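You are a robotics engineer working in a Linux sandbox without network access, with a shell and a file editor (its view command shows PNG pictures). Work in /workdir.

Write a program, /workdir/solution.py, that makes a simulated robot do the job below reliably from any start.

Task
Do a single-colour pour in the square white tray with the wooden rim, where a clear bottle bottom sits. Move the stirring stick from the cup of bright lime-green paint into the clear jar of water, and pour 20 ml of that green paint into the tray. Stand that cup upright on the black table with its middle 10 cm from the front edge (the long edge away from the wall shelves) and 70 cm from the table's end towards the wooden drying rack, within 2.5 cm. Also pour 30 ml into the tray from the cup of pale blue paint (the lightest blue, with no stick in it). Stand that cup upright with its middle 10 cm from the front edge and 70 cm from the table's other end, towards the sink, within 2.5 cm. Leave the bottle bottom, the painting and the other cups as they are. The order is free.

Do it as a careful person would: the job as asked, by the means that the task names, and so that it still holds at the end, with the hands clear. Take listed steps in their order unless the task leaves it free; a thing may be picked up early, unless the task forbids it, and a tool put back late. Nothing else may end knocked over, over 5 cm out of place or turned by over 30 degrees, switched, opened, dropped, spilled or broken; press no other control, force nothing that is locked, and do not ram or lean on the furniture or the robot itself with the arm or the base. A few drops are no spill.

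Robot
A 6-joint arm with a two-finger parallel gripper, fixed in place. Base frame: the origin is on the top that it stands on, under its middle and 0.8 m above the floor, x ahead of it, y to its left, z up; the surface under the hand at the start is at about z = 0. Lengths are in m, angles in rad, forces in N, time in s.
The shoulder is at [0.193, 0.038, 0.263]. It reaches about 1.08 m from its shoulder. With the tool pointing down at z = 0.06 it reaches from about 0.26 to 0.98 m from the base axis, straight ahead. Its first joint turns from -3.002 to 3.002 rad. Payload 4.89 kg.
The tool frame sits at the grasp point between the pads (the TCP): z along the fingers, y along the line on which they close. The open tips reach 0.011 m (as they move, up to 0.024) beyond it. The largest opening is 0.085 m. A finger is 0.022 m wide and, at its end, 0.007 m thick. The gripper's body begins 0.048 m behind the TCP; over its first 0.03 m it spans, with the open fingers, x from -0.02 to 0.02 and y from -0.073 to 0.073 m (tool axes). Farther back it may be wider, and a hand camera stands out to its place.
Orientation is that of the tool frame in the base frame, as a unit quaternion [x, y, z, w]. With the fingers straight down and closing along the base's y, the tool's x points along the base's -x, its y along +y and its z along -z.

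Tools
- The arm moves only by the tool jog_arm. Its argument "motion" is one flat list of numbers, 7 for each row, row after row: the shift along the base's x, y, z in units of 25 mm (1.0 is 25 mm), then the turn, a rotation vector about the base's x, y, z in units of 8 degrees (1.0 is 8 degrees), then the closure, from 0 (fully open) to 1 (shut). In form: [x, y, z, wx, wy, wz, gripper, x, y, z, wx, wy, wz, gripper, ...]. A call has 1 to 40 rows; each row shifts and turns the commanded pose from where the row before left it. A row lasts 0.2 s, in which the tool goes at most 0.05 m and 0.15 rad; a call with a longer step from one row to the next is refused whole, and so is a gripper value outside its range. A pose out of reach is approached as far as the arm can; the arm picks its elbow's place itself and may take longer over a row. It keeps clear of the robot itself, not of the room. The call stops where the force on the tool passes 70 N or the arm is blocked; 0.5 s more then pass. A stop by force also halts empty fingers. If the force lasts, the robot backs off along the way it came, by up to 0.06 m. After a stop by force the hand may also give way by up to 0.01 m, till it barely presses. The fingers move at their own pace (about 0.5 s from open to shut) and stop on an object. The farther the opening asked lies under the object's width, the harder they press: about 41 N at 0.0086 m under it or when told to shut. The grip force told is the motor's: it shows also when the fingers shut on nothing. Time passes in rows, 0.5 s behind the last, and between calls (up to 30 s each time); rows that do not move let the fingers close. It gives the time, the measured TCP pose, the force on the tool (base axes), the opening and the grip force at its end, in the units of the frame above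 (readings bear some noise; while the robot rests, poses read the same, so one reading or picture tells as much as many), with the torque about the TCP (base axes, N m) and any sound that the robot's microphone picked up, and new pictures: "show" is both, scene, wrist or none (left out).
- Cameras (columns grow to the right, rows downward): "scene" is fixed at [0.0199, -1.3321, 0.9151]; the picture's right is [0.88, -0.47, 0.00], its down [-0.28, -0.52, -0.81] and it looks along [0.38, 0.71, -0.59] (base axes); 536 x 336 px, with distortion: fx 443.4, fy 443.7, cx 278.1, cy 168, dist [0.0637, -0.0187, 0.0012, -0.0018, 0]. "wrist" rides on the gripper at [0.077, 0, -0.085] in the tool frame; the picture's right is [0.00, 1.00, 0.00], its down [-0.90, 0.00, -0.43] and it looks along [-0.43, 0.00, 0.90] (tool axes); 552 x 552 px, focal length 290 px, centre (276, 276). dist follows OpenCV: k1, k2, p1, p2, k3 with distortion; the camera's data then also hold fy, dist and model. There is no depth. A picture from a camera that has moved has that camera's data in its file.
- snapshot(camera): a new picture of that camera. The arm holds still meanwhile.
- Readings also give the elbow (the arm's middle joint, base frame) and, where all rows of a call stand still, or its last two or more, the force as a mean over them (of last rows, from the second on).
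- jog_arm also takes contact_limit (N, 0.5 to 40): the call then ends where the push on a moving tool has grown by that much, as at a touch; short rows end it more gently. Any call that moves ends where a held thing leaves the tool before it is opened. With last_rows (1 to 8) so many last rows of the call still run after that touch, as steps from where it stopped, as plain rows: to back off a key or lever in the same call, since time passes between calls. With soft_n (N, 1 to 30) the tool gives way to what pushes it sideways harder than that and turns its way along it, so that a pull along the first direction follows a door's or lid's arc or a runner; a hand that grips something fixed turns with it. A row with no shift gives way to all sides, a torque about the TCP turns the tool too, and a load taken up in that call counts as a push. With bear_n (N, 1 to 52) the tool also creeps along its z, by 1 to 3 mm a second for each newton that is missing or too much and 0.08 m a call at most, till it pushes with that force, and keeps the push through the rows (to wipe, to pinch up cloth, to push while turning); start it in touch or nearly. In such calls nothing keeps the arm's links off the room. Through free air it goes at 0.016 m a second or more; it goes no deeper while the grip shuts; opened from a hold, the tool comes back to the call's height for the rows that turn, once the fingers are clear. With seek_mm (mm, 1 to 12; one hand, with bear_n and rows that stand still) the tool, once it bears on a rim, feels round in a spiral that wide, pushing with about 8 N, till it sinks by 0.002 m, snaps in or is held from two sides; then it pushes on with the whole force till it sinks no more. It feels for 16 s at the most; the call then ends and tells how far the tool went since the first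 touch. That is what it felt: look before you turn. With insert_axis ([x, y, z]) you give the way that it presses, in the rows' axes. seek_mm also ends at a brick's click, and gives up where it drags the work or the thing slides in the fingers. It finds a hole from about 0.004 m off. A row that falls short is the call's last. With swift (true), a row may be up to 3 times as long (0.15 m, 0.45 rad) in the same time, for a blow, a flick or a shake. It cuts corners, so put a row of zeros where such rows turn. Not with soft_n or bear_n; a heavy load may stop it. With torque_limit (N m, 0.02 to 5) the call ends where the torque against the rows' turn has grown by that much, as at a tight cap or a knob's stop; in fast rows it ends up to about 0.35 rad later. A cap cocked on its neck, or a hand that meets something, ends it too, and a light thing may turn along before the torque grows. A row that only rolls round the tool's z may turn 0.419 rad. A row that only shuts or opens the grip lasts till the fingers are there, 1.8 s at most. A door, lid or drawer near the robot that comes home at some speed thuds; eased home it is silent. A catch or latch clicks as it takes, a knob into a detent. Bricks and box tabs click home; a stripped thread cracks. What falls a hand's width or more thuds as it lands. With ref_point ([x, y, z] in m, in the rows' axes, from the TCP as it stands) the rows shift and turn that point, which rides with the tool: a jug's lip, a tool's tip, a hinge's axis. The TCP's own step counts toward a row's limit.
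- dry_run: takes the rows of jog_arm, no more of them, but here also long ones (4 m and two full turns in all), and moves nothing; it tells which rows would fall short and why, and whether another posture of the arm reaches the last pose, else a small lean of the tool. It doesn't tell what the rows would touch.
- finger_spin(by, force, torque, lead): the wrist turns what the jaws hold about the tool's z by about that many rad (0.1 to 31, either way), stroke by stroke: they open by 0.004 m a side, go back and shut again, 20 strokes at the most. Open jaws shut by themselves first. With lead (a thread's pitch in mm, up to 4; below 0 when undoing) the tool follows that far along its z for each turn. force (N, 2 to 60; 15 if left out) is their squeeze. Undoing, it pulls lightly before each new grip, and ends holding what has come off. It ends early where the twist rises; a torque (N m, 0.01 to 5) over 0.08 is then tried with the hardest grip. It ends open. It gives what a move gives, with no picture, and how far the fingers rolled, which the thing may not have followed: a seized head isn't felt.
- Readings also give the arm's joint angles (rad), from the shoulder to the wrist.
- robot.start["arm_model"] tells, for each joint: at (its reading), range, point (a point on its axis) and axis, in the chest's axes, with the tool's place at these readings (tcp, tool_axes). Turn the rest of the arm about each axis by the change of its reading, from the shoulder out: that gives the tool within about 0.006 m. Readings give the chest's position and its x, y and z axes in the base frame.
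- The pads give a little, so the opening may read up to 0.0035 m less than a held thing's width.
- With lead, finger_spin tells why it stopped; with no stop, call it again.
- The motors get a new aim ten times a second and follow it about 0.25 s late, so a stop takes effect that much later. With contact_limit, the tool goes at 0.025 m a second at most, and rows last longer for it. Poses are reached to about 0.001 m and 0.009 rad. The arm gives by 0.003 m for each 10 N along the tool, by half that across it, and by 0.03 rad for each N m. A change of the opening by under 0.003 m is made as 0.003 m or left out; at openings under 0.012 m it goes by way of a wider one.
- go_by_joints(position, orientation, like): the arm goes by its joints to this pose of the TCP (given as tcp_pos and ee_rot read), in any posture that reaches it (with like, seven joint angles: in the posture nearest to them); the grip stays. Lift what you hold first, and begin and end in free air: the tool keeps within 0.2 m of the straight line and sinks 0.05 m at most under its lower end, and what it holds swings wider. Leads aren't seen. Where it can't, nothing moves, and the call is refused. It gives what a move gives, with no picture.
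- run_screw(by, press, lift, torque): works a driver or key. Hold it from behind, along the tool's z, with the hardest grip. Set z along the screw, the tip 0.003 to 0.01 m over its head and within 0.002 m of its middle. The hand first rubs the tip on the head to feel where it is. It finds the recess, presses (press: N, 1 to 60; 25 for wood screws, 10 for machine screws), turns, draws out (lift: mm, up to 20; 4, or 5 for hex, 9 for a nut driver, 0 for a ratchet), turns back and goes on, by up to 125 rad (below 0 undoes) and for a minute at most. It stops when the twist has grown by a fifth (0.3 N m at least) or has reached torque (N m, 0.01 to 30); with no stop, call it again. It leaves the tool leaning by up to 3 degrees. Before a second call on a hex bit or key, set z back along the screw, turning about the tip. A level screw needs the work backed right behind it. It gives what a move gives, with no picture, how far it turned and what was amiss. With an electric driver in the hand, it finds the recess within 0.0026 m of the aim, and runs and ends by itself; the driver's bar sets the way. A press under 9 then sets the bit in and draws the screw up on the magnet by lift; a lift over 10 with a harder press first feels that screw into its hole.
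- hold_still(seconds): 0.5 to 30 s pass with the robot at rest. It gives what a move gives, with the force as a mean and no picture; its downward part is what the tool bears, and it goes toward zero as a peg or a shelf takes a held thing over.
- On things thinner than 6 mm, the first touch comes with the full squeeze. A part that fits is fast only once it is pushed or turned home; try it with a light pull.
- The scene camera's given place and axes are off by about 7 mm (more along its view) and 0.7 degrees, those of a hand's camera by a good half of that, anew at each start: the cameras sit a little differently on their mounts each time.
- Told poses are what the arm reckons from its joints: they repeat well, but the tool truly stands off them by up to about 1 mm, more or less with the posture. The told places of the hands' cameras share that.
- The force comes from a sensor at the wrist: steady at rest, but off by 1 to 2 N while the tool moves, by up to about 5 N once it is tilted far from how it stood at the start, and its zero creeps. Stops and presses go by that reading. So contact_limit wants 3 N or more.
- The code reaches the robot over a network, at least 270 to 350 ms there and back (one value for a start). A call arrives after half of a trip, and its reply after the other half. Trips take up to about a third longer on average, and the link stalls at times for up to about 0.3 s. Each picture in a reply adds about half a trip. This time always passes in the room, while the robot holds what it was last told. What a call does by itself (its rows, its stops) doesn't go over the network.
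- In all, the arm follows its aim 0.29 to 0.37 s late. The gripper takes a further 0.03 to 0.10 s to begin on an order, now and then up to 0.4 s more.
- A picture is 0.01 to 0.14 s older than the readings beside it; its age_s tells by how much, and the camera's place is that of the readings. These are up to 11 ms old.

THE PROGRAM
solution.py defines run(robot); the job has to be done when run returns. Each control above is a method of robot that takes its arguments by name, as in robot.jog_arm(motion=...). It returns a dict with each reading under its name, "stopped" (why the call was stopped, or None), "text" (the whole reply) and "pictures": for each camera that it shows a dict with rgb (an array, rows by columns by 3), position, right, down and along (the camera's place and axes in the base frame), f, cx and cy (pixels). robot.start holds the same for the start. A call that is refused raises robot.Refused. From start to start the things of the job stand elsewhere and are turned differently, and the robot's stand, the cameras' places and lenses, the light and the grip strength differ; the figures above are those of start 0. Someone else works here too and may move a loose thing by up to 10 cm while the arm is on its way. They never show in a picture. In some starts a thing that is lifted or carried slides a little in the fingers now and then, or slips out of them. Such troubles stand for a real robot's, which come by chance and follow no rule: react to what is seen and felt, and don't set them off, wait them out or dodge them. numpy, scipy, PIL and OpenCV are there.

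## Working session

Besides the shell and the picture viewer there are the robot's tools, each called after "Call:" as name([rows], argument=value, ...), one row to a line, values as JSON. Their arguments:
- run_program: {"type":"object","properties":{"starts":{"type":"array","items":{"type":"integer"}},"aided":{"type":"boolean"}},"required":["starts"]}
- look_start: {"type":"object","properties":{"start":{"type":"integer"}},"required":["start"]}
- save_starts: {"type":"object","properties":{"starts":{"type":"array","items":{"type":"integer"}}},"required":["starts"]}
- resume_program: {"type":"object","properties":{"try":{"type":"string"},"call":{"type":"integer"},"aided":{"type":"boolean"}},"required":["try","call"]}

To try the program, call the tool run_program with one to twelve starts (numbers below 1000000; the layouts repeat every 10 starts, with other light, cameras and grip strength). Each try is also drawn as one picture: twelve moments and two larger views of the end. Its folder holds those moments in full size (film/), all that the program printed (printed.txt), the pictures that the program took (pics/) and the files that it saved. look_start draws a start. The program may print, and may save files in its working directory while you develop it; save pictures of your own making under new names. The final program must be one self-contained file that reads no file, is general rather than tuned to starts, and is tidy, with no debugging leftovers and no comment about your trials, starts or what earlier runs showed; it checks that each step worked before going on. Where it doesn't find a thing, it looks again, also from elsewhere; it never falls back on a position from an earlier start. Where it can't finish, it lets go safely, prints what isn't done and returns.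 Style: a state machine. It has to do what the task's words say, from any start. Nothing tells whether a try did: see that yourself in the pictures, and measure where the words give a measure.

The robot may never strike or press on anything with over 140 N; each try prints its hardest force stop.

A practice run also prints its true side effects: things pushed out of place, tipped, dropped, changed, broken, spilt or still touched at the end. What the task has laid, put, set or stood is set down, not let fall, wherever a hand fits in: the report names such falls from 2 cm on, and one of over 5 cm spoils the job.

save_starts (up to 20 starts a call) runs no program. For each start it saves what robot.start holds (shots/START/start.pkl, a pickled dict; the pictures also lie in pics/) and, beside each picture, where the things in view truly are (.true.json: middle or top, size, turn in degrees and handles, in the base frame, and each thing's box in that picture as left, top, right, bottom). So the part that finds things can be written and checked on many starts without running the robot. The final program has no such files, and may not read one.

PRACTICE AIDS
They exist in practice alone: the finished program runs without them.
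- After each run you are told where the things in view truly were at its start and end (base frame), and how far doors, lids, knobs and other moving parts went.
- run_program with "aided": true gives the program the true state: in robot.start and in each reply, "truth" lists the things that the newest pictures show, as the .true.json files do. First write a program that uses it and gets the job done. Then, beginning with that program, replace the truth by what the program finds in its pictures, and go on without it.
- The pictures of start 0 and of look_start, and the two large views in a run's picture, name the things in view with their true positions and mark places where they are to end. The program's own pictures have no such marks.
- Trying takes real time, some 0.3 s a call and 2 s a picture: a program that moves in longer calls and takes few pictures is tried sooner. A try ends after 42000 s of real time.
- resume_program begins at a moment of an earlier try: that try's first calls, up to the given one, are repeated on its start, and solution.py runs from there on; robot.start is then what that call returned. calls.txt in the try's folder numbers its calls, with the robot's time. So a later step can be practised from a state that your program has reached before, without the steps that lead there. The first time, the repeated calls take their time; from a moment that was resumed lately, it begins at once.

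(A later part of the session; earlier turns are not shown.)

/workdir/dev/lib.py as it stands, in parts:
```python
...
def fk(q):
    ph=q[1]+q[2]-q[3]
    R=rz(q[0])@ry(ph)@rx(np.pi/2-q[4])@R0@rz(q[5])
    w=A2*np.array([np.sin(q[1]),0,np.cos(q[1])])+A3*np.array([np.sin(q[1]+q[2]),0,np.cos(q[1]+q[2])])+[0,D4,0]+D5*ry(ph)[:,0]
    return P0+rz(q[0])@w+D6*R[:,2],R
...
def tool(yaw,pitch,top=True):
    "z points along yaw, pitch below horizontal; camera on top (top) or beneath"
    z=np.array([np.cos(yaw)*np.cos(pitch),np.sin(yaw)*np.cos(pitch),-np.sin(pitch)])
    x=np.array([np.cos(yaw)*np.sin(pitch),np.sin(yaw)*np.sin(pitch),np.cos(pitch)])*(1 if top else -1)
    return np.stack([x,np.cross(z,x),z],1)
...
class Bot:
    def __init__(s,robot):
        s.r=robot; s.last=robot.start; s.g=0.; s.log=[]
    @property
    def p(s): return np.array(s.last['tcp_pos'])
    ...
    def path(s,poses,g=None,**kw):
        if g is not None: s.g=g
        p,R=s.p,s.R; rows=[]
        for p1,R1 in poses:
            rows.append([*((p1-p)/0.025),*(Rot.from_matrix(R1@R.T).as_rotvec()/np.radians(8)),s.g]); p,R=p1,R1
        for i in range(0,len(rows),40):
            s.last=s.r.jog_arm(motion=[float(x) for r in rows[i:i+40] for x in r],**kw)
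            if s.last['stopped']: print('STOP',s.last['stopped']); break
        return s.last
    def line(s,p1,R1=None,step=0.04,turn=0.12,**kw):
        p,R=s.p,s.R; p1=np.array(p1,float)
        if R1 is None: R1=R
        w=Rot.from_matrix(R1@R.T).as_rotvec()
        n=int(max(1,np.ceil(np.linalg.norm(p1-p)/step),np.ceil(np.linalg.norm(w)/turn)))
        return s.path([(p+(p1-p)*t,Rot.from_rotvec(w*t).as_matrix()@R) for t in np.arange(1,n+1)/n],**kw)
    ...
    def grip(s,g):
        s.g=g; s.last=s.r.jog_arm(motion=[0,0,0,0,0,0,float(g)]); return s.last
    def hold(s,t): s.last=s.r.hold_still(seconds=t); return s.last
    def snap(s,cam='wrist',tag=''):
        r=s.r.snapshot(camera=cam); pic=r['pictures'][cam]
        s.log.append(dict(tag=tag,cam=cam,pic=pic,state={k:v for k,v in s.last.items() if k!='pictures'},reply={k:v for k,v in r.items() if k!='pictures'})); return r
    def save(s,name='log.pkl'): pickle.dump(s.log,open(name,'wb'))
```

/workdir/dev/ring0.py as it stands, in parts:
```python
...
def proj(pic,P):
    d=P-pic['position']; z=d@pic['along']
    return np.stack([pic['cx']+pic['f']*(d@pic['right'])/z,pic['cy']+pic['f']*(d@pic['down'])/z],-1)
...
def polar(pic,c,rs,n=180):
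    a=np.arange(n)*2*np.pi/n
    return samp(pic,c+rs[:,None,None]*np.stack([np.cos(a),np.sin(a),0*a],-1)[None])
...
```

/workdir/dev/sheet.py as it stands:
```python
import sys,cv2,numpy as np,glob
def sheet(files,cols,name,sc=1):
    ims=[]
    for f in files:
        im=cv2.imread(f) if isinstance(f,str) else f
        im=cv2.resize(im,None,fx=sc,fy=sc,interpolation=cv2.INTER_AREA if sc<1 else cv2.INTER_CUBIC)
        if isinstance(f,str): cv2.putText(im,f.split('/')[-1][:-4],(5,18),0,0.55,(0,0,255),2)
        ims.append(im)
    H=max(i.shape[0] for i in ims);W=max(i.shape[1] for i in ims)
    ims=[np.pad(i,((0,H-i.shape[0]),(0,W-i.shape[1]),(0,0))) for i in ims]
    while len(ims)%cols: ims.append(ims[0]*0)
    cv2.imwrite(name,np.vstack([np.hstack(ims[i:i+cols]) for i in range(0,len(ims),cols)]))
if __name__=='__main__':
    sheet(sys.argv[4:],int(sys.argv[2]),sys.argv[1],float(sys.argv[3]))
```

View /workdir/pics/a.png

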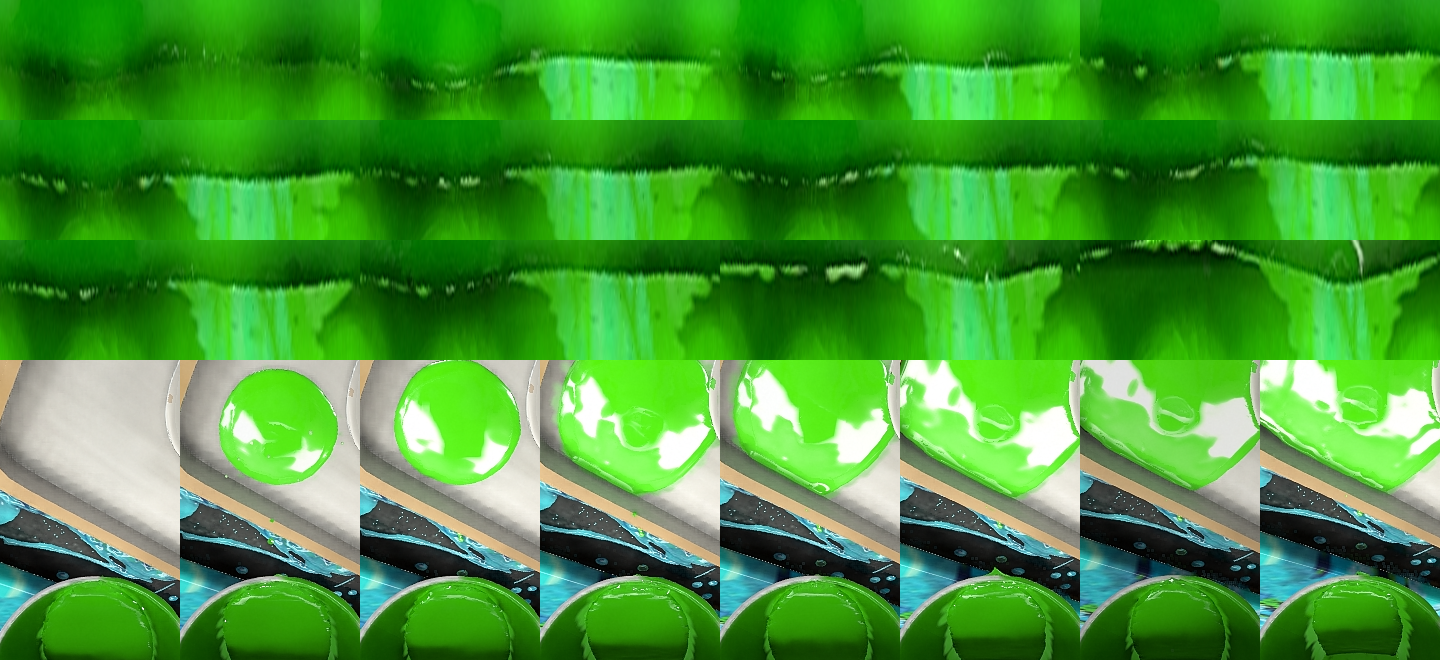

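```bash
cd /workdir
python3 - <<'E'
import re
s=open('dev/lib.py').read()
s=s.replace("s.r=robot; s.last=robot.start; s.g=0.; s.log=[]","s.r=robot; s.last=robot.start; s.g=0.; s.log=[]; s.cmd=(s.p,s.R)")
s=s.replace("p,R=s.p,s.R; rows=[]","p,R=s.cmd; rows=[]; s.cmd=poses[-1]")
s=s.replace("p,R=s.p,s.R; p1=np.array(p1,float)","p,R=s.cmd; p1=np.array(p1,float)")
s=s.replace("print('STOP',s.last['stopped']); break","print('STOP',s.last['stopped']); s.cmd=(s.p,s.R); break")
s=s.replace("step=0.04,turn=0.12,**kw):\n        q1","step=0.035,turn=0.11,**kw):\n        q1")
open('dev/lib.py','w').write(s)
E
cat > solution.py <<'E'
import sys,os
sys.path.insert(0,'/workdir/dev')
from lib import *
D=np.radians
def run(robot):
    b=Bot(robot); b.g=0.28
    cup=np.array([0.563,-0.076,0])
    def views(c,tag):
        for yaw,pit in ((-100,50),):
          for dx,dy in ((0,0),(0.04,0),(-0.04,0),(0,0.04),(0,-0.04)):
            R=tool(D(yaw),D(pit)); b.line(c+[dx,dy,0.105],R,step=0.02); b.snap(tag=tag)
    b.line(cup+[0,0,0.0595],step=0.01); b.grip(0); b.line(cup+[0,0,0.105],step=0.01)
    views(cup,'full')
    b.line(cup+[0,0,0.105]); b.line(cup+[0,0,0.058],step=0.01)
    for g in (0.2,0.26,0.30,0.33): r=b.grip(g); print(g,r['finger_gap'],r['grasp_force'])
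    yaw=D(-100); f=np.array([np.cos(yaw),np.sin(yaw),0])
    R=tool(yaw,D(50)); lip_t=R.T@(f*0.034+[0,0,0.022])
    def pose(t,lip):
        Rt=tool(yaw,D(50+t)); return lip-Rt@lip_t,Rt
    lip=np.array([0.43,-0.18,0.10])
    b.line(b.p+[0,0,0.1],step=0.02)
    P=lambda x: pose(x,lip+[0,0,0.03*max(0,1-x/50)])
    b.line(*P(0),step=0.02); b.snap(tag='t0')
    t=77
    b.path([P(x) for x in list(np.linspace(0,t-12,14)[1:])+list(np.linspace(t-12,t,25)[1:])])
    b.hold(15); b.snap(tag='t'); print(np.degrees(np.arctan2(-b.R[2,2],b.R[2,0]))-50)
    b.path([P(x) for x in np.linspace(t,0,25)[1:]]); b.hold(2); b.snap(tag='b')
    b.line(cup+[0,0,0.15],step=0.02); b.line(cup+[0,0,0.0575],step=0.01); b.grip(0); b.line(cup+[0,0,0.105],step=0.01)
    views(cup,'after')
    b.line(lip+[0,0,0.12]); b.snap(tag='puddle')
    b.save()
E
```

```text
(no output)
```

Call:
resume_program(try="004_start1", call=38, aided=true)

```text
start 1: the program ran to its end; ended at 149 s after 44 calls; force stops 0; side effects: spilled 20 ml or g; something was spilt; picture: runs/007_start1/film.png
truly, at the start (base frame, m): green stirring stick middle [0.569, -0.086, 0.053], turned -60.0 degrees; rinse water jar middle [0.453, -0.34, 0.05], turned 50.0 degrees; green paint cup middle [0.563, -0.076, 0.04], turned -45.0 degrees; lipped pouring panel middle [0.552, -0.509, 0.011], turned -45.0 degrees; painting table middle [0.778, -0.283, -0.4], turned -45.0 degrees; pale blue paint cup middle [0.924, -0.451, 0.04], turned -45.0 degrees; painted bottle bottom middle [0.662, 0.003, 0.023], turned -28.0 degrees; wet painting middle [0.747, -0.242, 0.015], turned -43.0 degrees; turquoise stirring stick middle [0.381, 0.017, 0.053], turned 58.0 degrees; turquoise paint cup middle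 [0.375, 0.007, 0.04], turned -45.0 degrees; navy stirring stick middle [0.326, 0.128, 0.053], turned 105.0 degrees; navy paint cup middle [0.329, 0.117, 0.04], turned -45.0 degrees
truly, at the end (base frame, m): green stirring stick middle [0.452, -0.336, 0.061], turned -149.0 degrees; rinse water jar middle [0.453, -0.34, 0.05], turned 50.0 degrees; green paint cup middle [0.562, -0.076, 0.04], turned -46.0 degrees; lipped pouring panel middle [0.552, -0.509, 0.011], turned -45.0 degrees; painting table middle [0.778, -0.283, -0.4], turned -45.0 degrees; pale blue paint cup middle [0.924, -0.451, 0.04], turned -45.0 degrees; turquoise stirring stick middle [0.381, 0.017, 0.053], turned 58.0 degrees; turquoise paint cup middle [0.375, 0.007, 0.04], turned -45.0 degrees; painted bottle bottom middle [0.662, 0.003, 0.023], turned -28.0 degrees; navy paint cup middle [0.329, 0.117, 0.04], turned -45.0 degrees; navy stirring stick middle [0.326, 0.128, 0.053], turned 105.0 degrees; wet painting middle [0.747, -0.242, 0.015], turned -43.0 degrees; spare bottle bottom middle [0.551, -0.508, 0.029], turned -45.0 degrees
0.2 0.068 0.0
0.26 0.064 3.5
0.3 0.0628 12.8
0.33 0.0624 21.4
76.72991266354506
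```

```bash
cd /workdir
cat > /tmp/a.py <<'E'
import sys;sys.path.insert(0,'/workdir/dev')
from ring0 import *
from sheet import sheet
L=pickle.load(open('runs/007_start1/log.pkl','rb'))
ims=[]
for i in [0,1,2,3,4,5,8,9,10,11,12,7]:
    e=L[i];pic=e['pic']
    c=np.array([0.5625,-0.076,0.02]) if len(e['tag'])>2 else np.array(e['state']['tcp_pos'])-[0,0,0.04]
    u,v=proj(pic,c).astype(int)
    im=pic['rgb'][v-66:v+66,u-66:u+66,::-1]; ims.append(im)
sheet(ims,6,'pics/a.png',2)
E
python3 /tmp/a.py
```

```text
(no output)
```

View /workdir/pics/a.png

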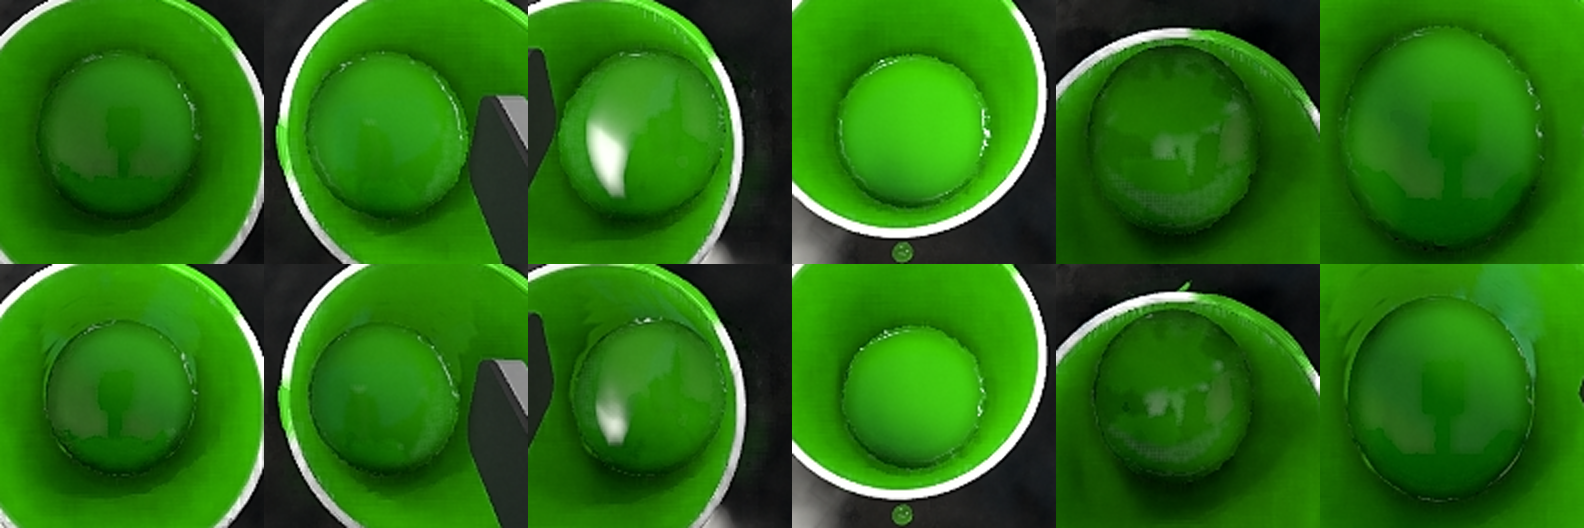

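```bash
cd /workdir; cat > dev/ring1.py <<'E'
import sys;sys.path.insert(0,'/workdir/dev')
from ring0 import *
def rm(img,uv): return cv2.remap(img,(uv[...,0]-0.5).astype(np.float32),(uv[...,1]-0.5).astype(np.float32),cv2.INTER_CUBIC)
def rimfit(pic,c,R=0.032):
    im=pic['rgb'].astype(np.float32); sat=1-im.min(2)/(im.max(2)+5)
    a=np.arange(120)*np.pi/60; e=np.stack([np.cos(a),np.sin(a),0*a],-1)
    for w in (0.006,0.002,0.0015):
        rs=R+np.linspace(-w,w,61)
        S=rm(sat,proj(pic,c+rs[:,None,None]*e)); g=-np.gradient(cv2.GaussianBlur(S,(1,7),0),axis=0)
        k=g.argmax(0); val=rm(im.max(2),proj(pic,c+(rs[k]+0.0007)[:,None]*e)[None])[0]
        ok=(g.max(0)>0.4*np.median(g.max(0)))&(val>70)
        P=c+rs[k][:,None]*e; d=(P-pic['position'])[ok]
        def res(x):
            q=pic['position']+d*((x[2]-pic['position'][2])/d[:,2])[:,None]
            return (np.hypot(*(q-x)[:,:2].T)-R)*1000
        r=least_squares(res,c,loss='cauchy',f_scale=0.15); c=r.x
    return c,np.median(np.abs(r.fun))
if __name__=='__main__':
  L=pickle.load(open('runs/007_start1/log.pkl','rb'))
  out=[]
  for idx in ([0,1,2,3,4],[8,9,10,11,12]):
    E=0
    zs=np.arange(0.0,0.04,0.00025); rs=np.arange(0.02,0.03,0.0001)
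    a=np.arange(180)*np.pi/90; e=np.stack([np.cos(a),np.sin(a),0*a],-1)
    for i in idx:
        pic=L[i]['pic']; c,res=rimfit(pic,np.array([0.5625,-0.076,0.08])); print(c*1000,res)
        lg=np.log(pic['rgb'].astype(np.float32).sum(2)+30)
        hp=np.abs(cv2.GaussianBlur(lg,(0,0),0.6)-cv2.GaussianBlur(lg,(0,0),1.4)); hp=np.minimum(hp,0.04)
        E=E+np.array([rm(hp,proj(pic,c+[0,0,z-0.08]+rs[:,None,None]*e)).mean(1) for z in zs])
    k=np.unravel_index(E.argmax(),E.shape); print('z',zs[k[0]],'r',rs[k[1]])
    out.append(cv2.resize((E-E.min())/np.ptp(E)*255,None,fx=3,fy=2))
  cv2.imwrite('pics/a.png',np.hstack(out))
E
python3 dev/ring1.py
```

```text
[566.7915 -77.1107  88.5832] 0.053205675834139265
[568.0271 -76.5937  88.4954] 0.06122577300726045
[565.4352 -77.3516  88.6962] 0.0512065225214374
[566.269  -75.6039  89.1679] 0.053801611546111516
[567.0584 -78.5043  88.3636] 0.07616117824185697
z 0.02525 r 0.02489999999999997
[566.3893 -77.021   88.8393] 0.05725039636177154
[567.7595 -76.7867  88.663 ] 0.0983391646358564
[564.9405 -77.3674  88.7674] 0.06419492334749227
[566.1597 -75.7156  89.2256] 0.051715700773998646
[566.9026 -78.3979  88.4787] 0.0877471108615413
z 0.01725 r 0.023999999999999976[ WARN:0@1.557] global loadsave.cpp:1063 imwrite_ Unsupported depth image for selected encoder is fallbacked to CV_8U.
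```

View /workdir/pics/a.png

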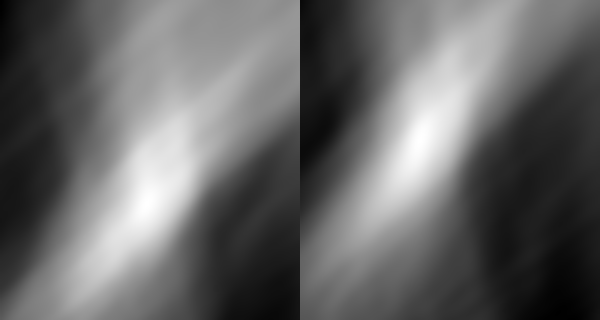

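```bash
cd /workdir; sed -i 's/R=0.032)/R=0.033)/' dev/ring1.py; python3 dev/ring1.py 2>/dev/null; cat > /tmp/a.py <<'E'
import sys;sys.path.insert(0,'/workdir/dev')
from ring1 import *
L=pickle.load(open('runs/007_start1/log.pkl','rb'))
pic=L[3]['pic']; c,_=rimfit(pic,np.array([0.5625,-0.076,0.08]))
rs=np.arange(0.031,0.038,0.00025)
P=polar(pic,c,rs,72)
print(np.c_[rs*1000,np.median(P.min(2),axis=1)].T.round(1))
import itertools
def vol(t,head=0,r0=0.0235,r1=0.033,z0=0.003,z1=0.08):
    z=np.linspace(z0,z1,400); r=r0+(r1-r0)*(z-z0)/(z1-z0); t=np.radians(t)
    x=r1-((z1-z)*np.cos(t)+head)/np.sin(t); u=np.clip(x/r,-1,1)
    return np.trapezoid(r*r*(np.arccos(u)-u*np.sqrt(1-u*u)),z)*1e6
for t in (50,55,60,65,68,70,71,72,74,76.7,78,80,82,85): print(t,[round(vol(t,h/1000),1) for h in (0,1,2,3,4,5,6,7)])
E
python3 /tmp/a.py
```

```text
[566.9118 -77.0271  84.5361] 0.0512132030990875
[566.9455 -76.5038  84.4186] 0.09212280301168843
[566.7808 -77.2546  84.6273] 0.053283557192480846
[566.4072 -76.7082  85.0799] 0.046514902099836775
[567.2056 -77.1841  84.3001] 0.07617183842548864
z 0.02375 r 0.025599999999999967
[566.5025 -76.9101  84.7127] 0.061926176933929655
[566.6731 -76.6694  84.5827] 0.08266970344000465
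[566.2729 -77.2732  84.6626] 0.0738317817383996
[566.2759 -76.8352  85.1317] 0.051861624969857384
[567.0202 -77.0873  84.3359] 0.07670226977790628
z 0.0155 r 0.024699999999999972
[[ 31.   31.2  31.5  31.8  32.   32.2  32.5  32.8  33.   33.2  33.5  33.8  34.   34.2  34.5  34.8  35.   35.2  35.5  35.8  36.   36.3  36.5  36.8  37.   37.3
   37.5  37.8]
 [  3.8   5.6   8.5  11.4  18.5  25.9  32.   57.  129.  206.2 243.  246.8 247.4 250.5 256.2 253.2 177.7  63.3  13.1  15.5  31.   31.6  31.1  33.2  34.   33.9
   33.3  32.9]]
50 [np.float64(85.4), np.float64(89.5), np.float64(93.5), np.float64(97.5), np.float64(101.5), np.float64(105.5), np.float64(109.4), np.float64(113.3)]
55 [np.float64(68.7), np.float64(72.9), np.float64(77.2), np.float64(81.5), np.float64(85.8), np.float64(90.0), np.float64(94.3), np.float64(98.5)]
60 [np.float64(51.3), np.float64(55.4), np.float64(59.5), np.float64(63.8), np.float64(68.1), np.float64(72.4), np.float64(76.8), np.float64(81.2)]
65 [np.float64(35.5), np.float64(39.2), np.float64(43.0), np.float64(46.9), np.float64(51.0), np.float64(55.1), np.float64(59.3), np.float64(63.6)]
68 [np.float64(27.0), np.float64(30.4), np.float64(33.9), np.float64(37.6), np.float64(41.5), np.float64(45.4), np.float64(49.4), np.float64(53.6)]
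70 [np.float64(21.8), np.float64(25.0), np.float64(28.3), np.float64(31.9), np.float64(35.5), np.float64(39.3), np.float64(43.2), np.float64(47.2)]
71 [np.float64(19.3), np.float64(22.4), np.float64(25.7), np.float64(29.1), np.float64(32.7), np.float64(36.4), np.float64(40.2), np.float64(44.1)]
72 [np.float64(16.9), np.float64(19.9), np.float64(23.1), np.float64(26.4), np.float64(29.9), np.float64(33.5), np.float64(37.3), np.float64(41.1)]
74 [np.float64(12.5), np.float64(15.3), np.float64(18.2), np.float64(21.3), np.float64(24.6), np.float64(28.1), np.float64(31.7), np.float64(35.4)]
76.7 [np.float64(7.3), np.float64(9.7), np.float64(12.3), np.float64(15.1), np.float64(18.1), np.float64(21.3), np.float64(24.6), np.float64(28.1)]
78 [np.float64(5.2), np.float64(7.3), np.float64(9.7), np.float64(12.4), np.float64(15.3), np.float64(18.3), np.float64(21.5), np.float64(24.8)]
80 [np.float64(2.4), np.float64(4.1), np.float64(6.2), np.float64(8.6), np.float64(11.2), np.float64(14.0), np.float64(17.0), np.float64(20.1)]
82 [np.float64(0.4), np.float64(1.7), np.float64(3.3), np.float64(5.3), np.float64(7.6), np.float64(10.2), np.float64(12.9), np.float64(15.8)]
85 [np.float64(0.0), np.float64(0.1), np.float64(0.7), np.float64(1.8), np.float64(3.4), np.float64(5.4), np.float64(7.7), np.float64(10.2)]
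```

```bash
cd /workdir
cat > dev/p1_core.py <<'E'
"""Paint pour: stick into the jar, measured pours into the tray, cups to their places.

Lengths are in m, angles in rad and volumes in ml. Poses are 4 x 4 matrices in the base frame.
"""
from dataclasses import dataclass

import cv2
import numpy as np
from scipy.ndimage import gaussian_filter1d, maximum_filter
from scipy.optimize import brentq, least_squares
from scipy.spatial.transform import Rotation

DEG = np.pi / 180
UP = np.array([0.0, 0.0, 1.0])

# What the job asks for.
GREEN_ML, BLUE_ML = 20.0, 30.0
FROM_FRONT, FROM_END, PLACE_TOLERANCE = 0.10, 0.70, 0.025

# Sizes of the things.
CUP_HEIGHT, CUP_FOOT = 0.080, 0.024
RIM_INNER, RIM_MIDDLE, RIM_OUTER = 0.033, 0.034, 0.035
JAR_RADIUS, JAR_HEIGHT, JAR_FLOOR = 0.042, 0.100, 0.004
STICK_LENGTH, STICK_WIDTH = 0.114, 0.010
TRAY_HALF, TRAY_HEIGHT, TRAY_FLOOR = 0.110, 0.022, 0.006
BOTTLE_RADIUS, BOTTLE_TOP = 0.050, 0.052
TABLE_LENGTH, TABLE_WIDTH = 1.9, 1.0

# The hand.
FULL_GAP = 0.085
CAMERA_PLACE = np.array([0.077, 0.0, -0.085])
CAMERA_AXES = Rotation.from_euler("ZX", [90, -25.5], degrees=True).as_matrix()
TRAVEL_HEIGHT = 0.22


class Trouble(Exception):
    """A step did not work; the state machine decides what follows."""


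# ---------------------------------------------------------------- geometry

def unit(v):
    v = np.asarray(v, float)
    return v / np.linalg.norm(v, axis=-1, keepdims=True)


def heading(angle):
    """Level unit vectors at these angles from the base's x."""
    angle = np.asarray(angle, float)
    return np.stack([np.cos(angle), np.sin(angle), np.zeros_like(angle)], -1)


def azimuth(v):
    return np.arctan2(v[..., 1], v[..., 0])


def wrap(angle):
    return (angle + np.pi) % (2 * np.pi) - np.pi


def at_height(point, z):
    return np.array([point[0], point[1], z])


def flat_distance(a, b):
    return float(np.hypot(a[0] - b[0], a[1] - b[1]))


def turn(rotation_vector):
    return Rotation.from_rotvec(rotation_vector).as_matrix()


def turn_between(a, b):
    """The rotation vector that takes pose a's axes to pose b's."""
    return Rotation.from_matrix(b[:3, :3] @ a[:3, :3].T).as_rotvec()


def axis_turns(axis, angles):
    return turn(np.multiply.outer(angles, np.eye(3)[axis]))


def make_pose(position, axes):
    pose = np.eye(4)
    pose[:3, :3], pose[:3, 3] = axes, position
    return pose


def shifted(pose, offset):
    return make_pose(pose[:3, 3] + offset, pose[:3, :3])


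def turned_about(pose, point, rotation_vector):
    spin = turn(rotation_vector)
    return make_pose(point + spin @ (pose[:3, 3] - point), spin @ pose[:3, :3])


def apply(pose, points):
    return np.asarray(points) @ pose[:3, :3].T + pose[:3, 3]


def tool_axes(yaw, pitch):
    """Fingers point along yaw and down by pitch, close level, and the camera is on top."""
    z = heading(yaw) * np.cos(pitch) - UP * np.sin(pitch)
    x = heading(yaw) * np.sin(pitch) + UP * np.cos(pitch)
    return np.column_stack([x, np.cross(z, x), z])


def straight(a, b, step=0.02, step_turn=0.08):
    """Poses from a to b on a straight line, both ends included."""
    shift, spin = b[:3, 3] - a[:3, 3], turn_between(a, b)
    count = int(np.ceil(max(np.linalg.norm(shift) / step, np.linalg.norm(spin) / step_turn, 1)))
    return [make_pose(a[:3, 3] + t * shift, turn(t * spin) @ a[:3, :3])
            for t in np.linspace(0, 1, count + 1)]


def timed_rows(path, step, step_turn):
    """One pose for each row of motion along a path, easing in and out."""
    legs = list(zip(path, path[1:]))
    spins = [turn_between(a, b) for a, b in legs]
    spans = [max(np.linalg.norm(b[:3, 3] - a[:3, 3]) / step, np.linalg.norm(spin) / step_turn, 1e-6)
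             for (a, b), spin in zip(legs, spins)]
    marks = np.concatenate([[0], np.cumsum(spans)])
    for count in range(1, 10000):
        rows = np.arange(count)
        pace = np.minimum(1, np.minimum(rows + 1, count - rows) / 3)
        if pace.sum() >= marks[-1]:
            break
    poses = []
    for mark in np.cumsum(pace) * marks[-1] / pace.sum():
        i = min(np.searchsorted(marks, mark) - 1, len(legs) - 1)
        (a, b), t = legs[i], (mark - marks[i]) / spans[i]
        poses.append(make_pose(a[:3, 3] + t * (b[:3, 3] - a[:3, 3]), turn(t * spins[i]) @ a[:3, :3]))
    return poses


# ---------------------------------------------------------------- the arm's shape

def tip_reach(gap):
    """How far the fingertips stand beyond the TCP at this opening."""
    return float(np.interp(gap, [0, 0.025, 0.045, 0.065, FULL_GAP], [0.024, 0.0235, 0.0215, 0.017, 0.011]))


def hand_spheres(gap):
    """The fingers, their links, the gripper's body and the camera as (x, y, z, radius) in tool axes."""
    tip, half = tip_reach(gap), gap / 2
    spheres = [(0, 0, -0.068, 0.020), (0, 0, -0.105, 0.042), (0, 0, -0.14, 0.042),
               (0.082, 0, -0.096, 0.036), (0.05, 0, -0.125, 0.025)]
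    for side in (-1, 1):
        for x in (-0.0075, 0, 0.0075):
            spheres += [(x, side * (half + 0.0035), tip - back, 0.0042) for back in (0.0035, 0.012, 0.022)]
            spheres.append((x, side * (half + 0.007), tip - 0.034, 0.008))
        spheres += [(0, side * (half + 0.011), tip - 0.055, 0.017),
                    (0, side * (half + 0.011), tip - 0.078, 0.022),
                    (0, side * 0.03, -0.09, 0.025)]
    return np.array(spheres)


class Kinematics:
    """Closed-form kinematics of the six joints, with the elbow up and the wrist unflipped."""

    TOOL_DOWN = np.diag([-1.0, 1.0, -1.0])
    FIRST_JOINT_LIMIT = 1.7

    def __init__(self, start):
        model = start["arm_model"]
        self.used = [i for i, axis in enumerate(model["axis"]) if np.any(axis)]
        points = np.array(model["point"])[self.used]
        side = np.array(model["axis"][self.used[1]])
        links = np.diff(points, axis=0)
        in_plane = np.linalg.norm(links - np.outer(links @ side, side), axis=1)
        self.origin = points[0] + start["chest position"]
        self.upper, self.fore = in_plane[1], in_plane[2]
        self.shoulder_offset = links[0] @ side
        self.offset = (points[4] - points[0]) @ side
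        flange = np.array(model["tcp"]) - points[4]
        self.tool = flange @ model["axis"][self.used[5]]
        self.wrist = np.sqrt(flange @ flange - self.tool ** 2)
        limits = np.array(model["range"])[self.used]
        self.low, self.high = limits[:, 0] + 0.05, limits[:, 1] - 0.05
        self.low[0], self.high[0] = -self.FIRST_JOINT_LIMIT, self.FIRST_JOINT_LIMIT
        self.low[2], self.low[4] = 0.25, 0.35
        self.high[4] = np.pi - 0.35

    def _links(self, q):
        """The elbow, the three wrist points and the poses for rows of joint angles."""
        out, side = heading(q[:, 0]), heading(q[:, 0] + np.pi / 2)

        def lean(angle):
            return out * np.sin(angle)[:, None] + UP * np.cos(angle)[:, None]

        bend = q[:, 1] + q[:, 2] - q[:, 3]
        elbow = self.origin + self.upper * lean(q[:, 1])
        first = elbow + self.fore * lean(q[:, 1] + q[:, 2])
        second = first + self.offset * side
        third = second + self.wrist * lean(bend + np.pi / 2)
        poses = np.tile(np.eye(4), (len(q), 1, 1))
        poses[:, :3, :3] = (axis_turns(2, q[:, 0]) @ axis_turns(1, bend) @ axis_turns(0, np.pi / 2 - q[:, 4])
                            @ self.TOOL_DOWN @ axis_turns(2, q[:, 5]))
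        poses[:, :3, 3] = third + self.tool * poses[:, :3, 2]
        return elbow, first, second, third, poses

    def poses(self, q):
        return self._links(np.atleast_2d(q))[-1]

    def joints(self, poses):
        """Joint angles for each pose; rows that are out of reach or range are NaN."""
        poses = np.reshape(poses, (-1, 4, 4))
        axes = poses[:, :3, :3]
        centre = poses[:, :3, 3] - self.tool * axes[:, :, 2] - self.origin
        with np.errstate(invalid="ignore"):
            radius = np.maximum(np.hypot(centre[:, 0], centre[:, 1]), self.offset)
            q0 = azimuth(centre) - np.arcsin(self.offset / radius)
            local = axis_turns(2, -q0) @ axes
            q4 = np.arccos(np.clip(local[:, 1, 2], -1, 1))
            bend = np.arctan2(-local[:, 0, 2], -local[:, 2, 2])
            unrolled = axis_turns(1, bend) @ axis_turns(0, np.pi / 2 - q4) @ self.TOOL_DOWN
            roll = unrolled.transpose(0, 2, 1) @ local
            q5 = np.arctan2(roll[:, 1, 0], roll[:, 0, 0])
            x = np.sum(centre * heading(q0), 1) - self.wrist * np.cos(bend)
            z = centre[:, 2] + self.wrist * np.sin(bend)
            q2 = np.arccos((x * x + z * z - self.upper ** 2 - self.fore ** 2) / (2 * self.upper * self.fore))
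            q1 = np.arctan2(x, z) - np.arctan2(self.fore * np.sin(q2), self.upper + self.fore * np.cos(q2))
            q3 = (q1 + q2 - bend - self.low[3]) % (2 * np.pi) + self.low[3]
            q = np.column_stack([q0, q1, q2, q3, q4, q5])
            q[~np.all((q >= self.low) & (q <= self.high), 1)] = np.nan
        return q

    def spheres(self, q):
        """The arm's links as spheres: (centres, radii) of the wrist, and of the long links."""
        elbow, first, second, third, poses = self._links(q)
        side, along = heading(q[:, 0] + np.pi / 2), poses[:, :3, 2]
        across = (third - second) / self.wrist
        wrist = [first - 0.02 * side, first + 0.06 * side, second - 0.02 * across, second + 0.04 * across,
                 third - 0.02 * along, third + 0.03 * along, third + 0.075 * along]
        shoulder = self.origin + self.shoulder_offset * side
        upper_end = elbow + self.shoulder_offset * side
        long = [elbow + t * (first - elbow) for t in np.linspace(0, 0.9, 8)]
        long += [shoulder + t * (upper_end - shoulder) for t in np.linspace(0, 1, 7)]
        return ((np.stack(wrist, 1), np.full(len(wrist), 0.048)),
                (np.stack(long, 1), np.array([0.06, 0.05] + [0.045] * 6 + [0.065] * 7)))


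@dataclass
class Table:
    """The table top: its front corner at the rack's end, the way to the sink's end, and its length."""
    corner: np.ndarray
    along: np.ndarray
    length: float

    @property
    def inward(self):
        return np.cross(UP, self.along)

    def point(self, from_rack_end, from_front):
        return self.corner + from_rack_end * self.along + from_front * self.inward


class Room:
    """What the arm must keep off: upright cylinders for the things, and zones for all else."""

    CLUTTER_HEIGHT = 0.035      # the painting, the tray and other flat things
    ARM_FLOOR = 0.10            # the arm's links stay above this anywhere
    BACK_STRIP = 0.72           # bottles and shelves stand beyond this distance from the front edge
    STAND = (0.0, 0.0, 0.24, 0.34)

    def __init__(self, kinematics, cylinders=(), table=None):
        self.kinematics, self.table = kinematics, table
        self.cylinders = np.array([self.STAND, *cylinders], float)

    def _gaps(self, centres, radii, floor):
        x, y, radius, top = self.cylinders.T
        beside = np.hypot(centres[..., 0, None] - x, centres[..., 1, None] - y) - radius
        above = centres[..., 2, None] - top
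        outside = np.hypot(np.maximum(beside, 0), np.maximum(above, 0))
        gaps = (outside + np.minimum(np.maximum(beside, above), 0)).min(-1)
        gaps = np.minimum(gaps, centres[..., 2] - floor)
        if self.table is not None:
            gaps = np.minimum(gaps, self.BACK_STRIP - (centres - self.table.corner) @ self.table.inward)
        return (gaps - radii).min()

    def clearance(self, path, tool, floor=CLUTTER_HEIGHT):
        """The least gap along a path for the arm and these tool spheres; -1 if it can't be followed."""
        path = np.reshape(path, (-1, 4, 4))
        q = self.kinematics.joints(path)
        if np.isnan(q).any() or (len(q) > 1 and np.abs(np.diff(q, axis=0)).max() > 0.6):
            return -1.0
        centres = np.einsum("nij,mj->nmi", path[:, :3, :3], tool[:, :3]) + path[:, None, :3, 3]
        wrist, (long, long_radii) = self.kinematics.spheres(q)
        to_arm = np.linalg.norm(centres[:, :, None] - long[:, None], axis=-1) - tool[:, 3, None] - long_radii
        return float(min(self._gaps(centres, tool[:, 3], floor), self._gaps(*wrist, self.ARM_FLOOR),
                         self._gaps(long[:, :8], long_radii[:8], self.ARM_FLOOR), to_arm.min() - 0.02))


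# ---------------------------------------------------------------- moving

class Arm:
    """Sends paths to the robot and keeps track of the pose that it was told to take."""

    def __init__(self, robot):
        self.robot, self.reading = robot, robot.start
        self.kinematics = Kinematics(robot.start)
        self.aim, self.closure = self.pose, 0.0

    @property
    def pose(self):
        return make_pose(self.reading["tcp_pos"], Rotation.from_quat(self.reading["ee_rot"]).as_matrix())

    @property
    def joints(self):
        return np.array(self.reading["joint angles"])[self.kinematics.used]

    @property
    def gap(self):
        return self.reading["finger_gap"]

    @property
    def squeeze(self):
        return self.reading["grasp_force"]

    def jog(self, poses, **options):
        """One row to each pose. Returns why the robot stopped early, or None."""
        for first in range(0, len(poses), 40):
            motion = []
            for pose in poses[first:first + 40]:
                motion += [*(pose[:3, 3] - self.aim[:3, 3]) / 0.025,
                           *turn_between(self.aim, pose) / (8 * DEG), self.closure]
                self.aim = pose
            try:
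                self.reading = self.robot.jog_arm(motion=[float(x) for x in motion], **options)
            except self.robot.Refused as refusal:
                self.aim = self.pose
                raise Trouble(f"a move was refused: {refusal}") from refusal
            miss, miss_turn = self.pose[:3, 3] - self.aim[:3, 3], turn_between(self.aim, self.pose)
            if self.reading["stopped"] or np.linalg.norm(miss) > 0.008 or np.linalg.norm(miss_turn) > 0.05:
                self.aim = self.pose
                return self.reading["stopped"] or "the arm fell short"
            self.aim = make_pose(self.aim[:3, 3] + 0.2 * miss, turn(0.2 * miss_turn) @ self.aim[:3, :3])
        return None

    def follow(self, path, step=0.04, step_turn=0.12):
        stopped = self.jog(timed_rows([self.aim, *path], step, step_turn))
        if stopped:
            raise Trouble(f"a move ended early: {stopped}")

    def touch(self, pose, force):
        """Creeps towards a pose till the push grows by this force; tells whether it did."""
        return self.jog(timed_rows([self.aim, pose], 0.0015, 0.02), contact_limit=force) is not None

    def set_gap(self, gap):
        self.closure = float(np.interp(gap, [0, 0.025, 0.042, 0.060, 0.068, FULL_GAP],
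                                       [1, 0.7, 0.5, 0.3, 0.2, 0]))
        self.jog([self.aim])

    def wait(self, seconds):
        self.reading = self.robot.hold_still(seconds=seconds)

    def route(self, goal, room, tool, margin=0.015):
        """A clear path to a pose through joint space, by way of higher poses if need be, or None."""
        for height in (0.0, TRAVEL_HEIGHT, TRAVEL_HEIGHT + 0.12):
            start, end = (shifted(p, UP * max(0, height - p[2, 3])) for p in (self.aim, goal))
            q = self.kinematics.joints([start, end])
            if np.isnan(q).any():
                continue
            swing = list(self.kinematics.poses(np.linspace(q[0], q[1], 2 + int(np.abs(q[1] - q[0]).max() / 0.04))))
            rise, fall = straight(self.aim, start), straight(end, goal)
            if (room.clearance(swing, tool) >= margin and room.clearance(fall, tool) >= 0
                    and not np.isnan(self.kinematics.joints(rise)).any()):
                return rise + swing + fall
        return None

    def viewpoint(self, place, target, room, roll_from=None):
        """The easiest tool pose that has the camera at this place and the target above the fingers."""
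        sight = unit(target - place)
        level = unit(np.cross(sight, UP + [1e-3, 0, 0]))
        upright = np.column_stack([level, np.cross(sight, level), sight])
        poses = []
        for roll in np.arange(0, 360, 15) * DEG:
            axes = upright @ turn([0, 0, roll]) @ turn([-12 * DEG, 0, 0]) @ CAMERA_AXES.T
            poses.append(make_pose(place - axes @ CAMERA_PLACE, axes))
        q = self.kinematics.joints(poses)
        wanted = self.joints if roll_from is None else np.append(self.joints[:5], roll_from)
        effort = np.nan_to_num(np.abs(q - wanted) @ [1, 1, 1, 1, 1, 0.7], nan=np.inf)
        tool = hand_spheres(self.gap)
        for i in np.argsort(effort)[:np.isfinite(effort).sum()]:
            if room.clearance([poses[i]], tool) >= 0.025:
                return poses[i]
        return None
E
cat > /tmp/a.py <<'E'
import sys,pickle;sys.path.insert(0,'/workdir/dev')
from p1_core import *
import lib
st=pickle.load(open('shots/0/start.pkl','rb'))
k=Kinematics(st); print(vars(k))
print(CAMERA_AXES, lib.CAM_R)
q=np.array([[-0.6705,0.9025,1.5319,2.8143,2.1716,-2.1858]]); P=k.poses(q); print(P,lib.fk(q[0]),k.joints(P))
E
python3 /tmp/a.py
```

```text
{'used': [0, 1, 3, 4, 5, 6], 'origin': array([0.06 , 0.   , 0.263]), 'upper': np.float64(0.4250752900483783), 'fore': np.float64(0.39200567499080513), 'shoulder_offset': np.float64(0.13798428000000001), 'offset': np.float64(0.13398786), 'tool': np.float64(0.24206025000000003), 'wrist': np.float64(0.09999872684158281), 'low': array([-1.7   , -1.6081,  0.25  , -1.1019,  0.35  , -3.0043]), 'high': array([1.7   , 1.9048, 2.8123, 4.7148, 2.7916, 3.0043])}
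[[ 0.     -0.9026 -0.4305]
 [ 1.      0.      0.    ]
 [ 0.     -0.4305  0.9026]] [[ 0.     -0.9024 -0.4309]
 [ 1.      0.      0.    ]
 [ 0.     -0.4309  0.9024]]
[[[-0.133  -0.9848 -0.1116  0.65  ]
  [-0.7544  0.1736 -0.633  -0.4715]
  [ 0.6428  0.     -0.7661  0.08  ]
  [ 0.      0.      0.      1.    ]]] (array([ 0.6499, -0.4715,  0.08  ]), array([[-0.133 , -0.9848, -0.1116],
       [-0.7544,  0.1736, -0.633 ],
       [ 0.6428,  0.    , -0.7661]])) [[-0.6705  0.9025  1.5319  2.8143  2.1716 -2.1858]]
```

```bash
cd /workdir; cat > dev/truth.py <<'E'
import json,numpy as np,glob
def layout(start):
    "true things for a start number (dev only), filled in from the table frame"
    th={}
    for s in (start%10,start%10+10):
        for c in ('scene','wrist'):
            for t in json.load(open(f'/workdir/shots/{s}/pics/000_{c}.true.json'))['things']: th[t['name']]=t
    T=th['painting table']; a=np.radians(T['yaw']); u=np.array([np.cos(a),np.sin(a),0]); v=np.array([-u[1],u[0],0]); c=np.array(T['centre'])*[1,1,0]
    u0=np.array([1,-1,0])/2**.5; v0=np.array([1,1,0])/2**.5
    def m(x,y): d=np.array([x-0.778,y+0.283,0]); return c+(d@u0)*u+(d@v0)*v
    out={k:m(*p) for k,p in dict(green=(.563,-.076),pale=(.924,-.4515),blue=(.911,-.54),aqua=(.9,-.623),teal=(.996,-.51),white=(1.026,-.425),turq=(.375,.007),navy=(.329,.117),tray=(.552,-.509)).items()}
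    out['jar']=np.array(th['rinse water jar']['centre'])*[1,1,0]
    out.update(c=c,u=u,v=v,yaw=a,stick_az=a+np.radians(-15),gg=c-.25*u-.4*v,gb=c+.25*u-.4*v)
    return out
def which(start):
    "layout number from a robot.start with truth"
    for s in range(10):
        L=layout(s); T={t['name']:t for t in start['truth']}
        if np.linalg.norm(L['c'][:2]-T['painting table']['centre'][:2])<.003 and ('rinse water jar' not in T or np.linalg.norm(L['jar'][:2]-T['rinse water jar']['centre'][:2])<.003): return L
E
cat > solution.py <<'E'
import sys,pickle
sys.path.insert(0,'/workdir/dev')
from p1_core import *
import truth
def run(robot):
    L=truth.which(robot.start)
    arm=Arm(robot); log=[]
    blind=Room(arm.kinematics,[(0,0,3,0.18)])
    table=Table(L['c']-.95*L['u']-.5*L['v'],L['u'],1.9)
    room=Room(arm.kinematics,[(*L[k][:2],0.047,0.115) for k in 'green pale blue aqua teal white turq navy jar'.split()],table)
    def look(place,target,room,tag,roll=None):
        p=arm.viewpoint(np.array(place),np.array(target),room,roll)
        r=None if p is None else arm.route(p,room,hand_spheres(0.085))
        if r is None: print('cannot',tag,p is None); return False
        arm.follow(r); s=robot.snapshot(camera='wrist')
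        log.append(dict(tag=tag,cam='wrist',pic=s['pictures']['wrist'],truth=s['truth'],pose=arm.pose,q=arm.joints)); return True
    sc=robot.start['pictures']['scene']; C=sc['position']-sc['along']*sc['position'][2]/sc['along'][2]; a=azimuth(C)
    look(0.42*heading(a+28*DEG)+0.62*UP,0.58*heading(a+22*DEG),blind,'o1',0.7)
    look(0.62*heading(a)+0.58*UP,0.8*heading(a),blind,'o2',0)
    look(0.42*heading(a-28*DEG)+0.62*UP,0.58*heading(a-22*DEG),blind,'o3',-0.7)
    for e,sgn in ((0,1),(1.9,-1)):
        target=table.point(e,0.5); c=[]
        for u in np.arange(0.3,1.6,0.05):
            p=table.point(e+sgn*u,0.5)
            if 0.38<np.linalg.norm(p)<0.75 and look(p+0.6*UP,target,room,f'e{e}'): break
    for k,z in (('jar',0.06),('green',0.08),('pale',0.08)):
        n=0
        for az in (180,75,-75,120,-120,150,-150):
            if n<3 and look(L[k]+0.09*heading(azimuth(L[k])+az*DEG)+0.27*UP,L[k]+z*UP,room,k): n+=1
    pickle.dump(dict(log=log,L=L,start=robot.start),open('log.pkl','wb'))
    print(arm.reading['time'])
E
```

```text
(no output)
```

Call:
run_program(starts=[0,9], aided=true)

```text
start 0: the program ran to its end; ended at 57 s after 28 calls; force stops 0; side effects: none; picture: runs/008_start0/film.png
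truly, at the start (base frame, m): rinse water jar middle [0.401, -0.364, 0.05], turned 84.0 degrees; green paint cup middle [0.563, -0.146, 0.04], turned -45.0 degrees; lipped pouring panel middle [0.552, -0.58, 0.011], turned -45.0 degrees; painting table middle [0.778, -0.353, -0.4], turned -45.0 degrees; pale blue paint cup middle [0.924, -0.522, 0.04], turned -45.0 degrees; spare bottle bottom middle [0.551, -0.579, 0.029], turned -45.0 degrees
truly, at the end (base frame, m): rinse water jar middle [0.401, -0.364, 0.05], turned 84.0 degrees; green paint cup middle [0.563, -0.146, 0.04], turned -45.0 degrees; lipped pouring panel middle [0.552, -0.58, 0.011], turned -45.0 degrees; painting table middle [0.778, -0.353, -0.4], turned -45.0 degrees; pale blue paint cup middle [0.924, -0.522, 0.04], turned -45.0 degrees; blue stirring stick middle [0.928, -0.603, 0.056], turned 10.0 degrees; blue paint cup middle [0.911, -0.61, 0.04], turned -45.0 degrees; painting spatula middle [0.82, -0.563, 0.01], turned -124.0 degrees; aqua paint cup middle [0.9, -0.694, 0.04], turned -45.0 degrees; aqua stirring stick middle [0.905, -0.704, 0.053], turned -62.0 degrees; teal paint cup middle [0.996, -0.581, 0.04], turned -45.0 degrees; teal stirring stick middle [1.006, -0.588, 0.053], turned -32.0 degrees; white stirring stick middle [1.02, -0.505, 0.057], turned -120.0 degrees; white paint cup middle [1.031, -0.488, 0.04], turned -45.0 degrees; wet painting middle [0.747, -0.313, 0.015], turned -43.0 degrees; spare bottle bottom middle [0.551, -0.579, 0.029], turned -45.0 degrees
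cannot pale True
cannot pale True
56.2

start 9: the program ran to its end; ended at 71 s after 29 calls; force stops 0; side effects: none; picture: runs/008_start9/film.png
truly, at the start (base frame, m): green stirring stick middle [0.937, -0.342, 0.053], turned 165.0 degrees; rinse water jar middle [1.001, -0.171, 0.05], turned 104.0 degrees; green paint cup middle [0.948, -0.345, 0.04], turned -180.0 degrees; lipped pouring panel middle [0.65, -0.03, 0.011], turned -180.0 degrees; painting table middle [0.65, -0.35, -0.4], turned -180.0 degrees; pale blue paint cup middle [0.427, -0.334, 0.04], turned -180.0 degrees; spare bottle bottom middle [0.651, -0.03, 0.029], turned -180.0 degrees; painting spatula middle [0.472, -0.231, 0.01], turned 101.0 degrees; blue stirring stick middle [0.367, -0.279, 0.056], turned -125.0 degrees; aqua stirring stick middle [0.312, -0.191, 0.053], turned 163.0 degrees; blue paint cup middle [0.374, -0.262, 0.04], turned -180.0 degrees; aqua paint cup middle [0.323, -0.195, 0.04], turned 180.0 degrees
truly, at the end (base frame, m): green stirring stick middle [0.937, -0.342, 0.053], turned 165.0 degrees; rinse water jar middle [1.001, -0.171, 0.05], turned 104.0 degrees; green paint cup middle [0.948, -0.345, 0.04], turned -180.0 degrees; lipped pouring panel middle [0.65, -0.03, 0.011], turned -180.0 degrees; painting table middle [0.65, -0.35, -0.4], turned -180.0 degrees; pale blue paint cup middle [0.427, -0.334, 0.04], turned -180.0 degrees; blue stirring stick middle [0.367, -0.279, 0.056], turned -125.0 degrees; teal stirring stick middle [0.323, -0.345, 0.053], turned -167.0 degrees; white stirring stick middle [0.372, -0.414, 0.057], turned 105.0 degrees; teal paint cup middle [0.334, -0.343, 0.04], turned 180.0 degrees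; blue paint cup middle [0.374, -0.262, 0.04], turned -180.0 degrees; white paint cup middle [0.376, -0.433, 0.04], turned 180.0 degrees; aqua stirring stick middle [0.312, -0.191, 0.053], turned 163.0 degrees; aqua paint cup middle [0.323, -0.195, 0.04], turned 180.0 degrees; painting spatula middle [0.472, -0.231, 0.01], turned 101.0 degrees; plastic paint spreader middle [0.12, -0.32, 0.005], turned -110.0 degrees
truly, parts that move: torch igniter slides from 0 (shut) to 5 (open) mm: -0 at the start, -0 to -0 on the way, -0 at the end; torch gas knob turns from 0 (shut) to 90 (open) degrees: 0 at the start, 0 to 0 on the way, 0 at the end
cannot jar False
70.7
```

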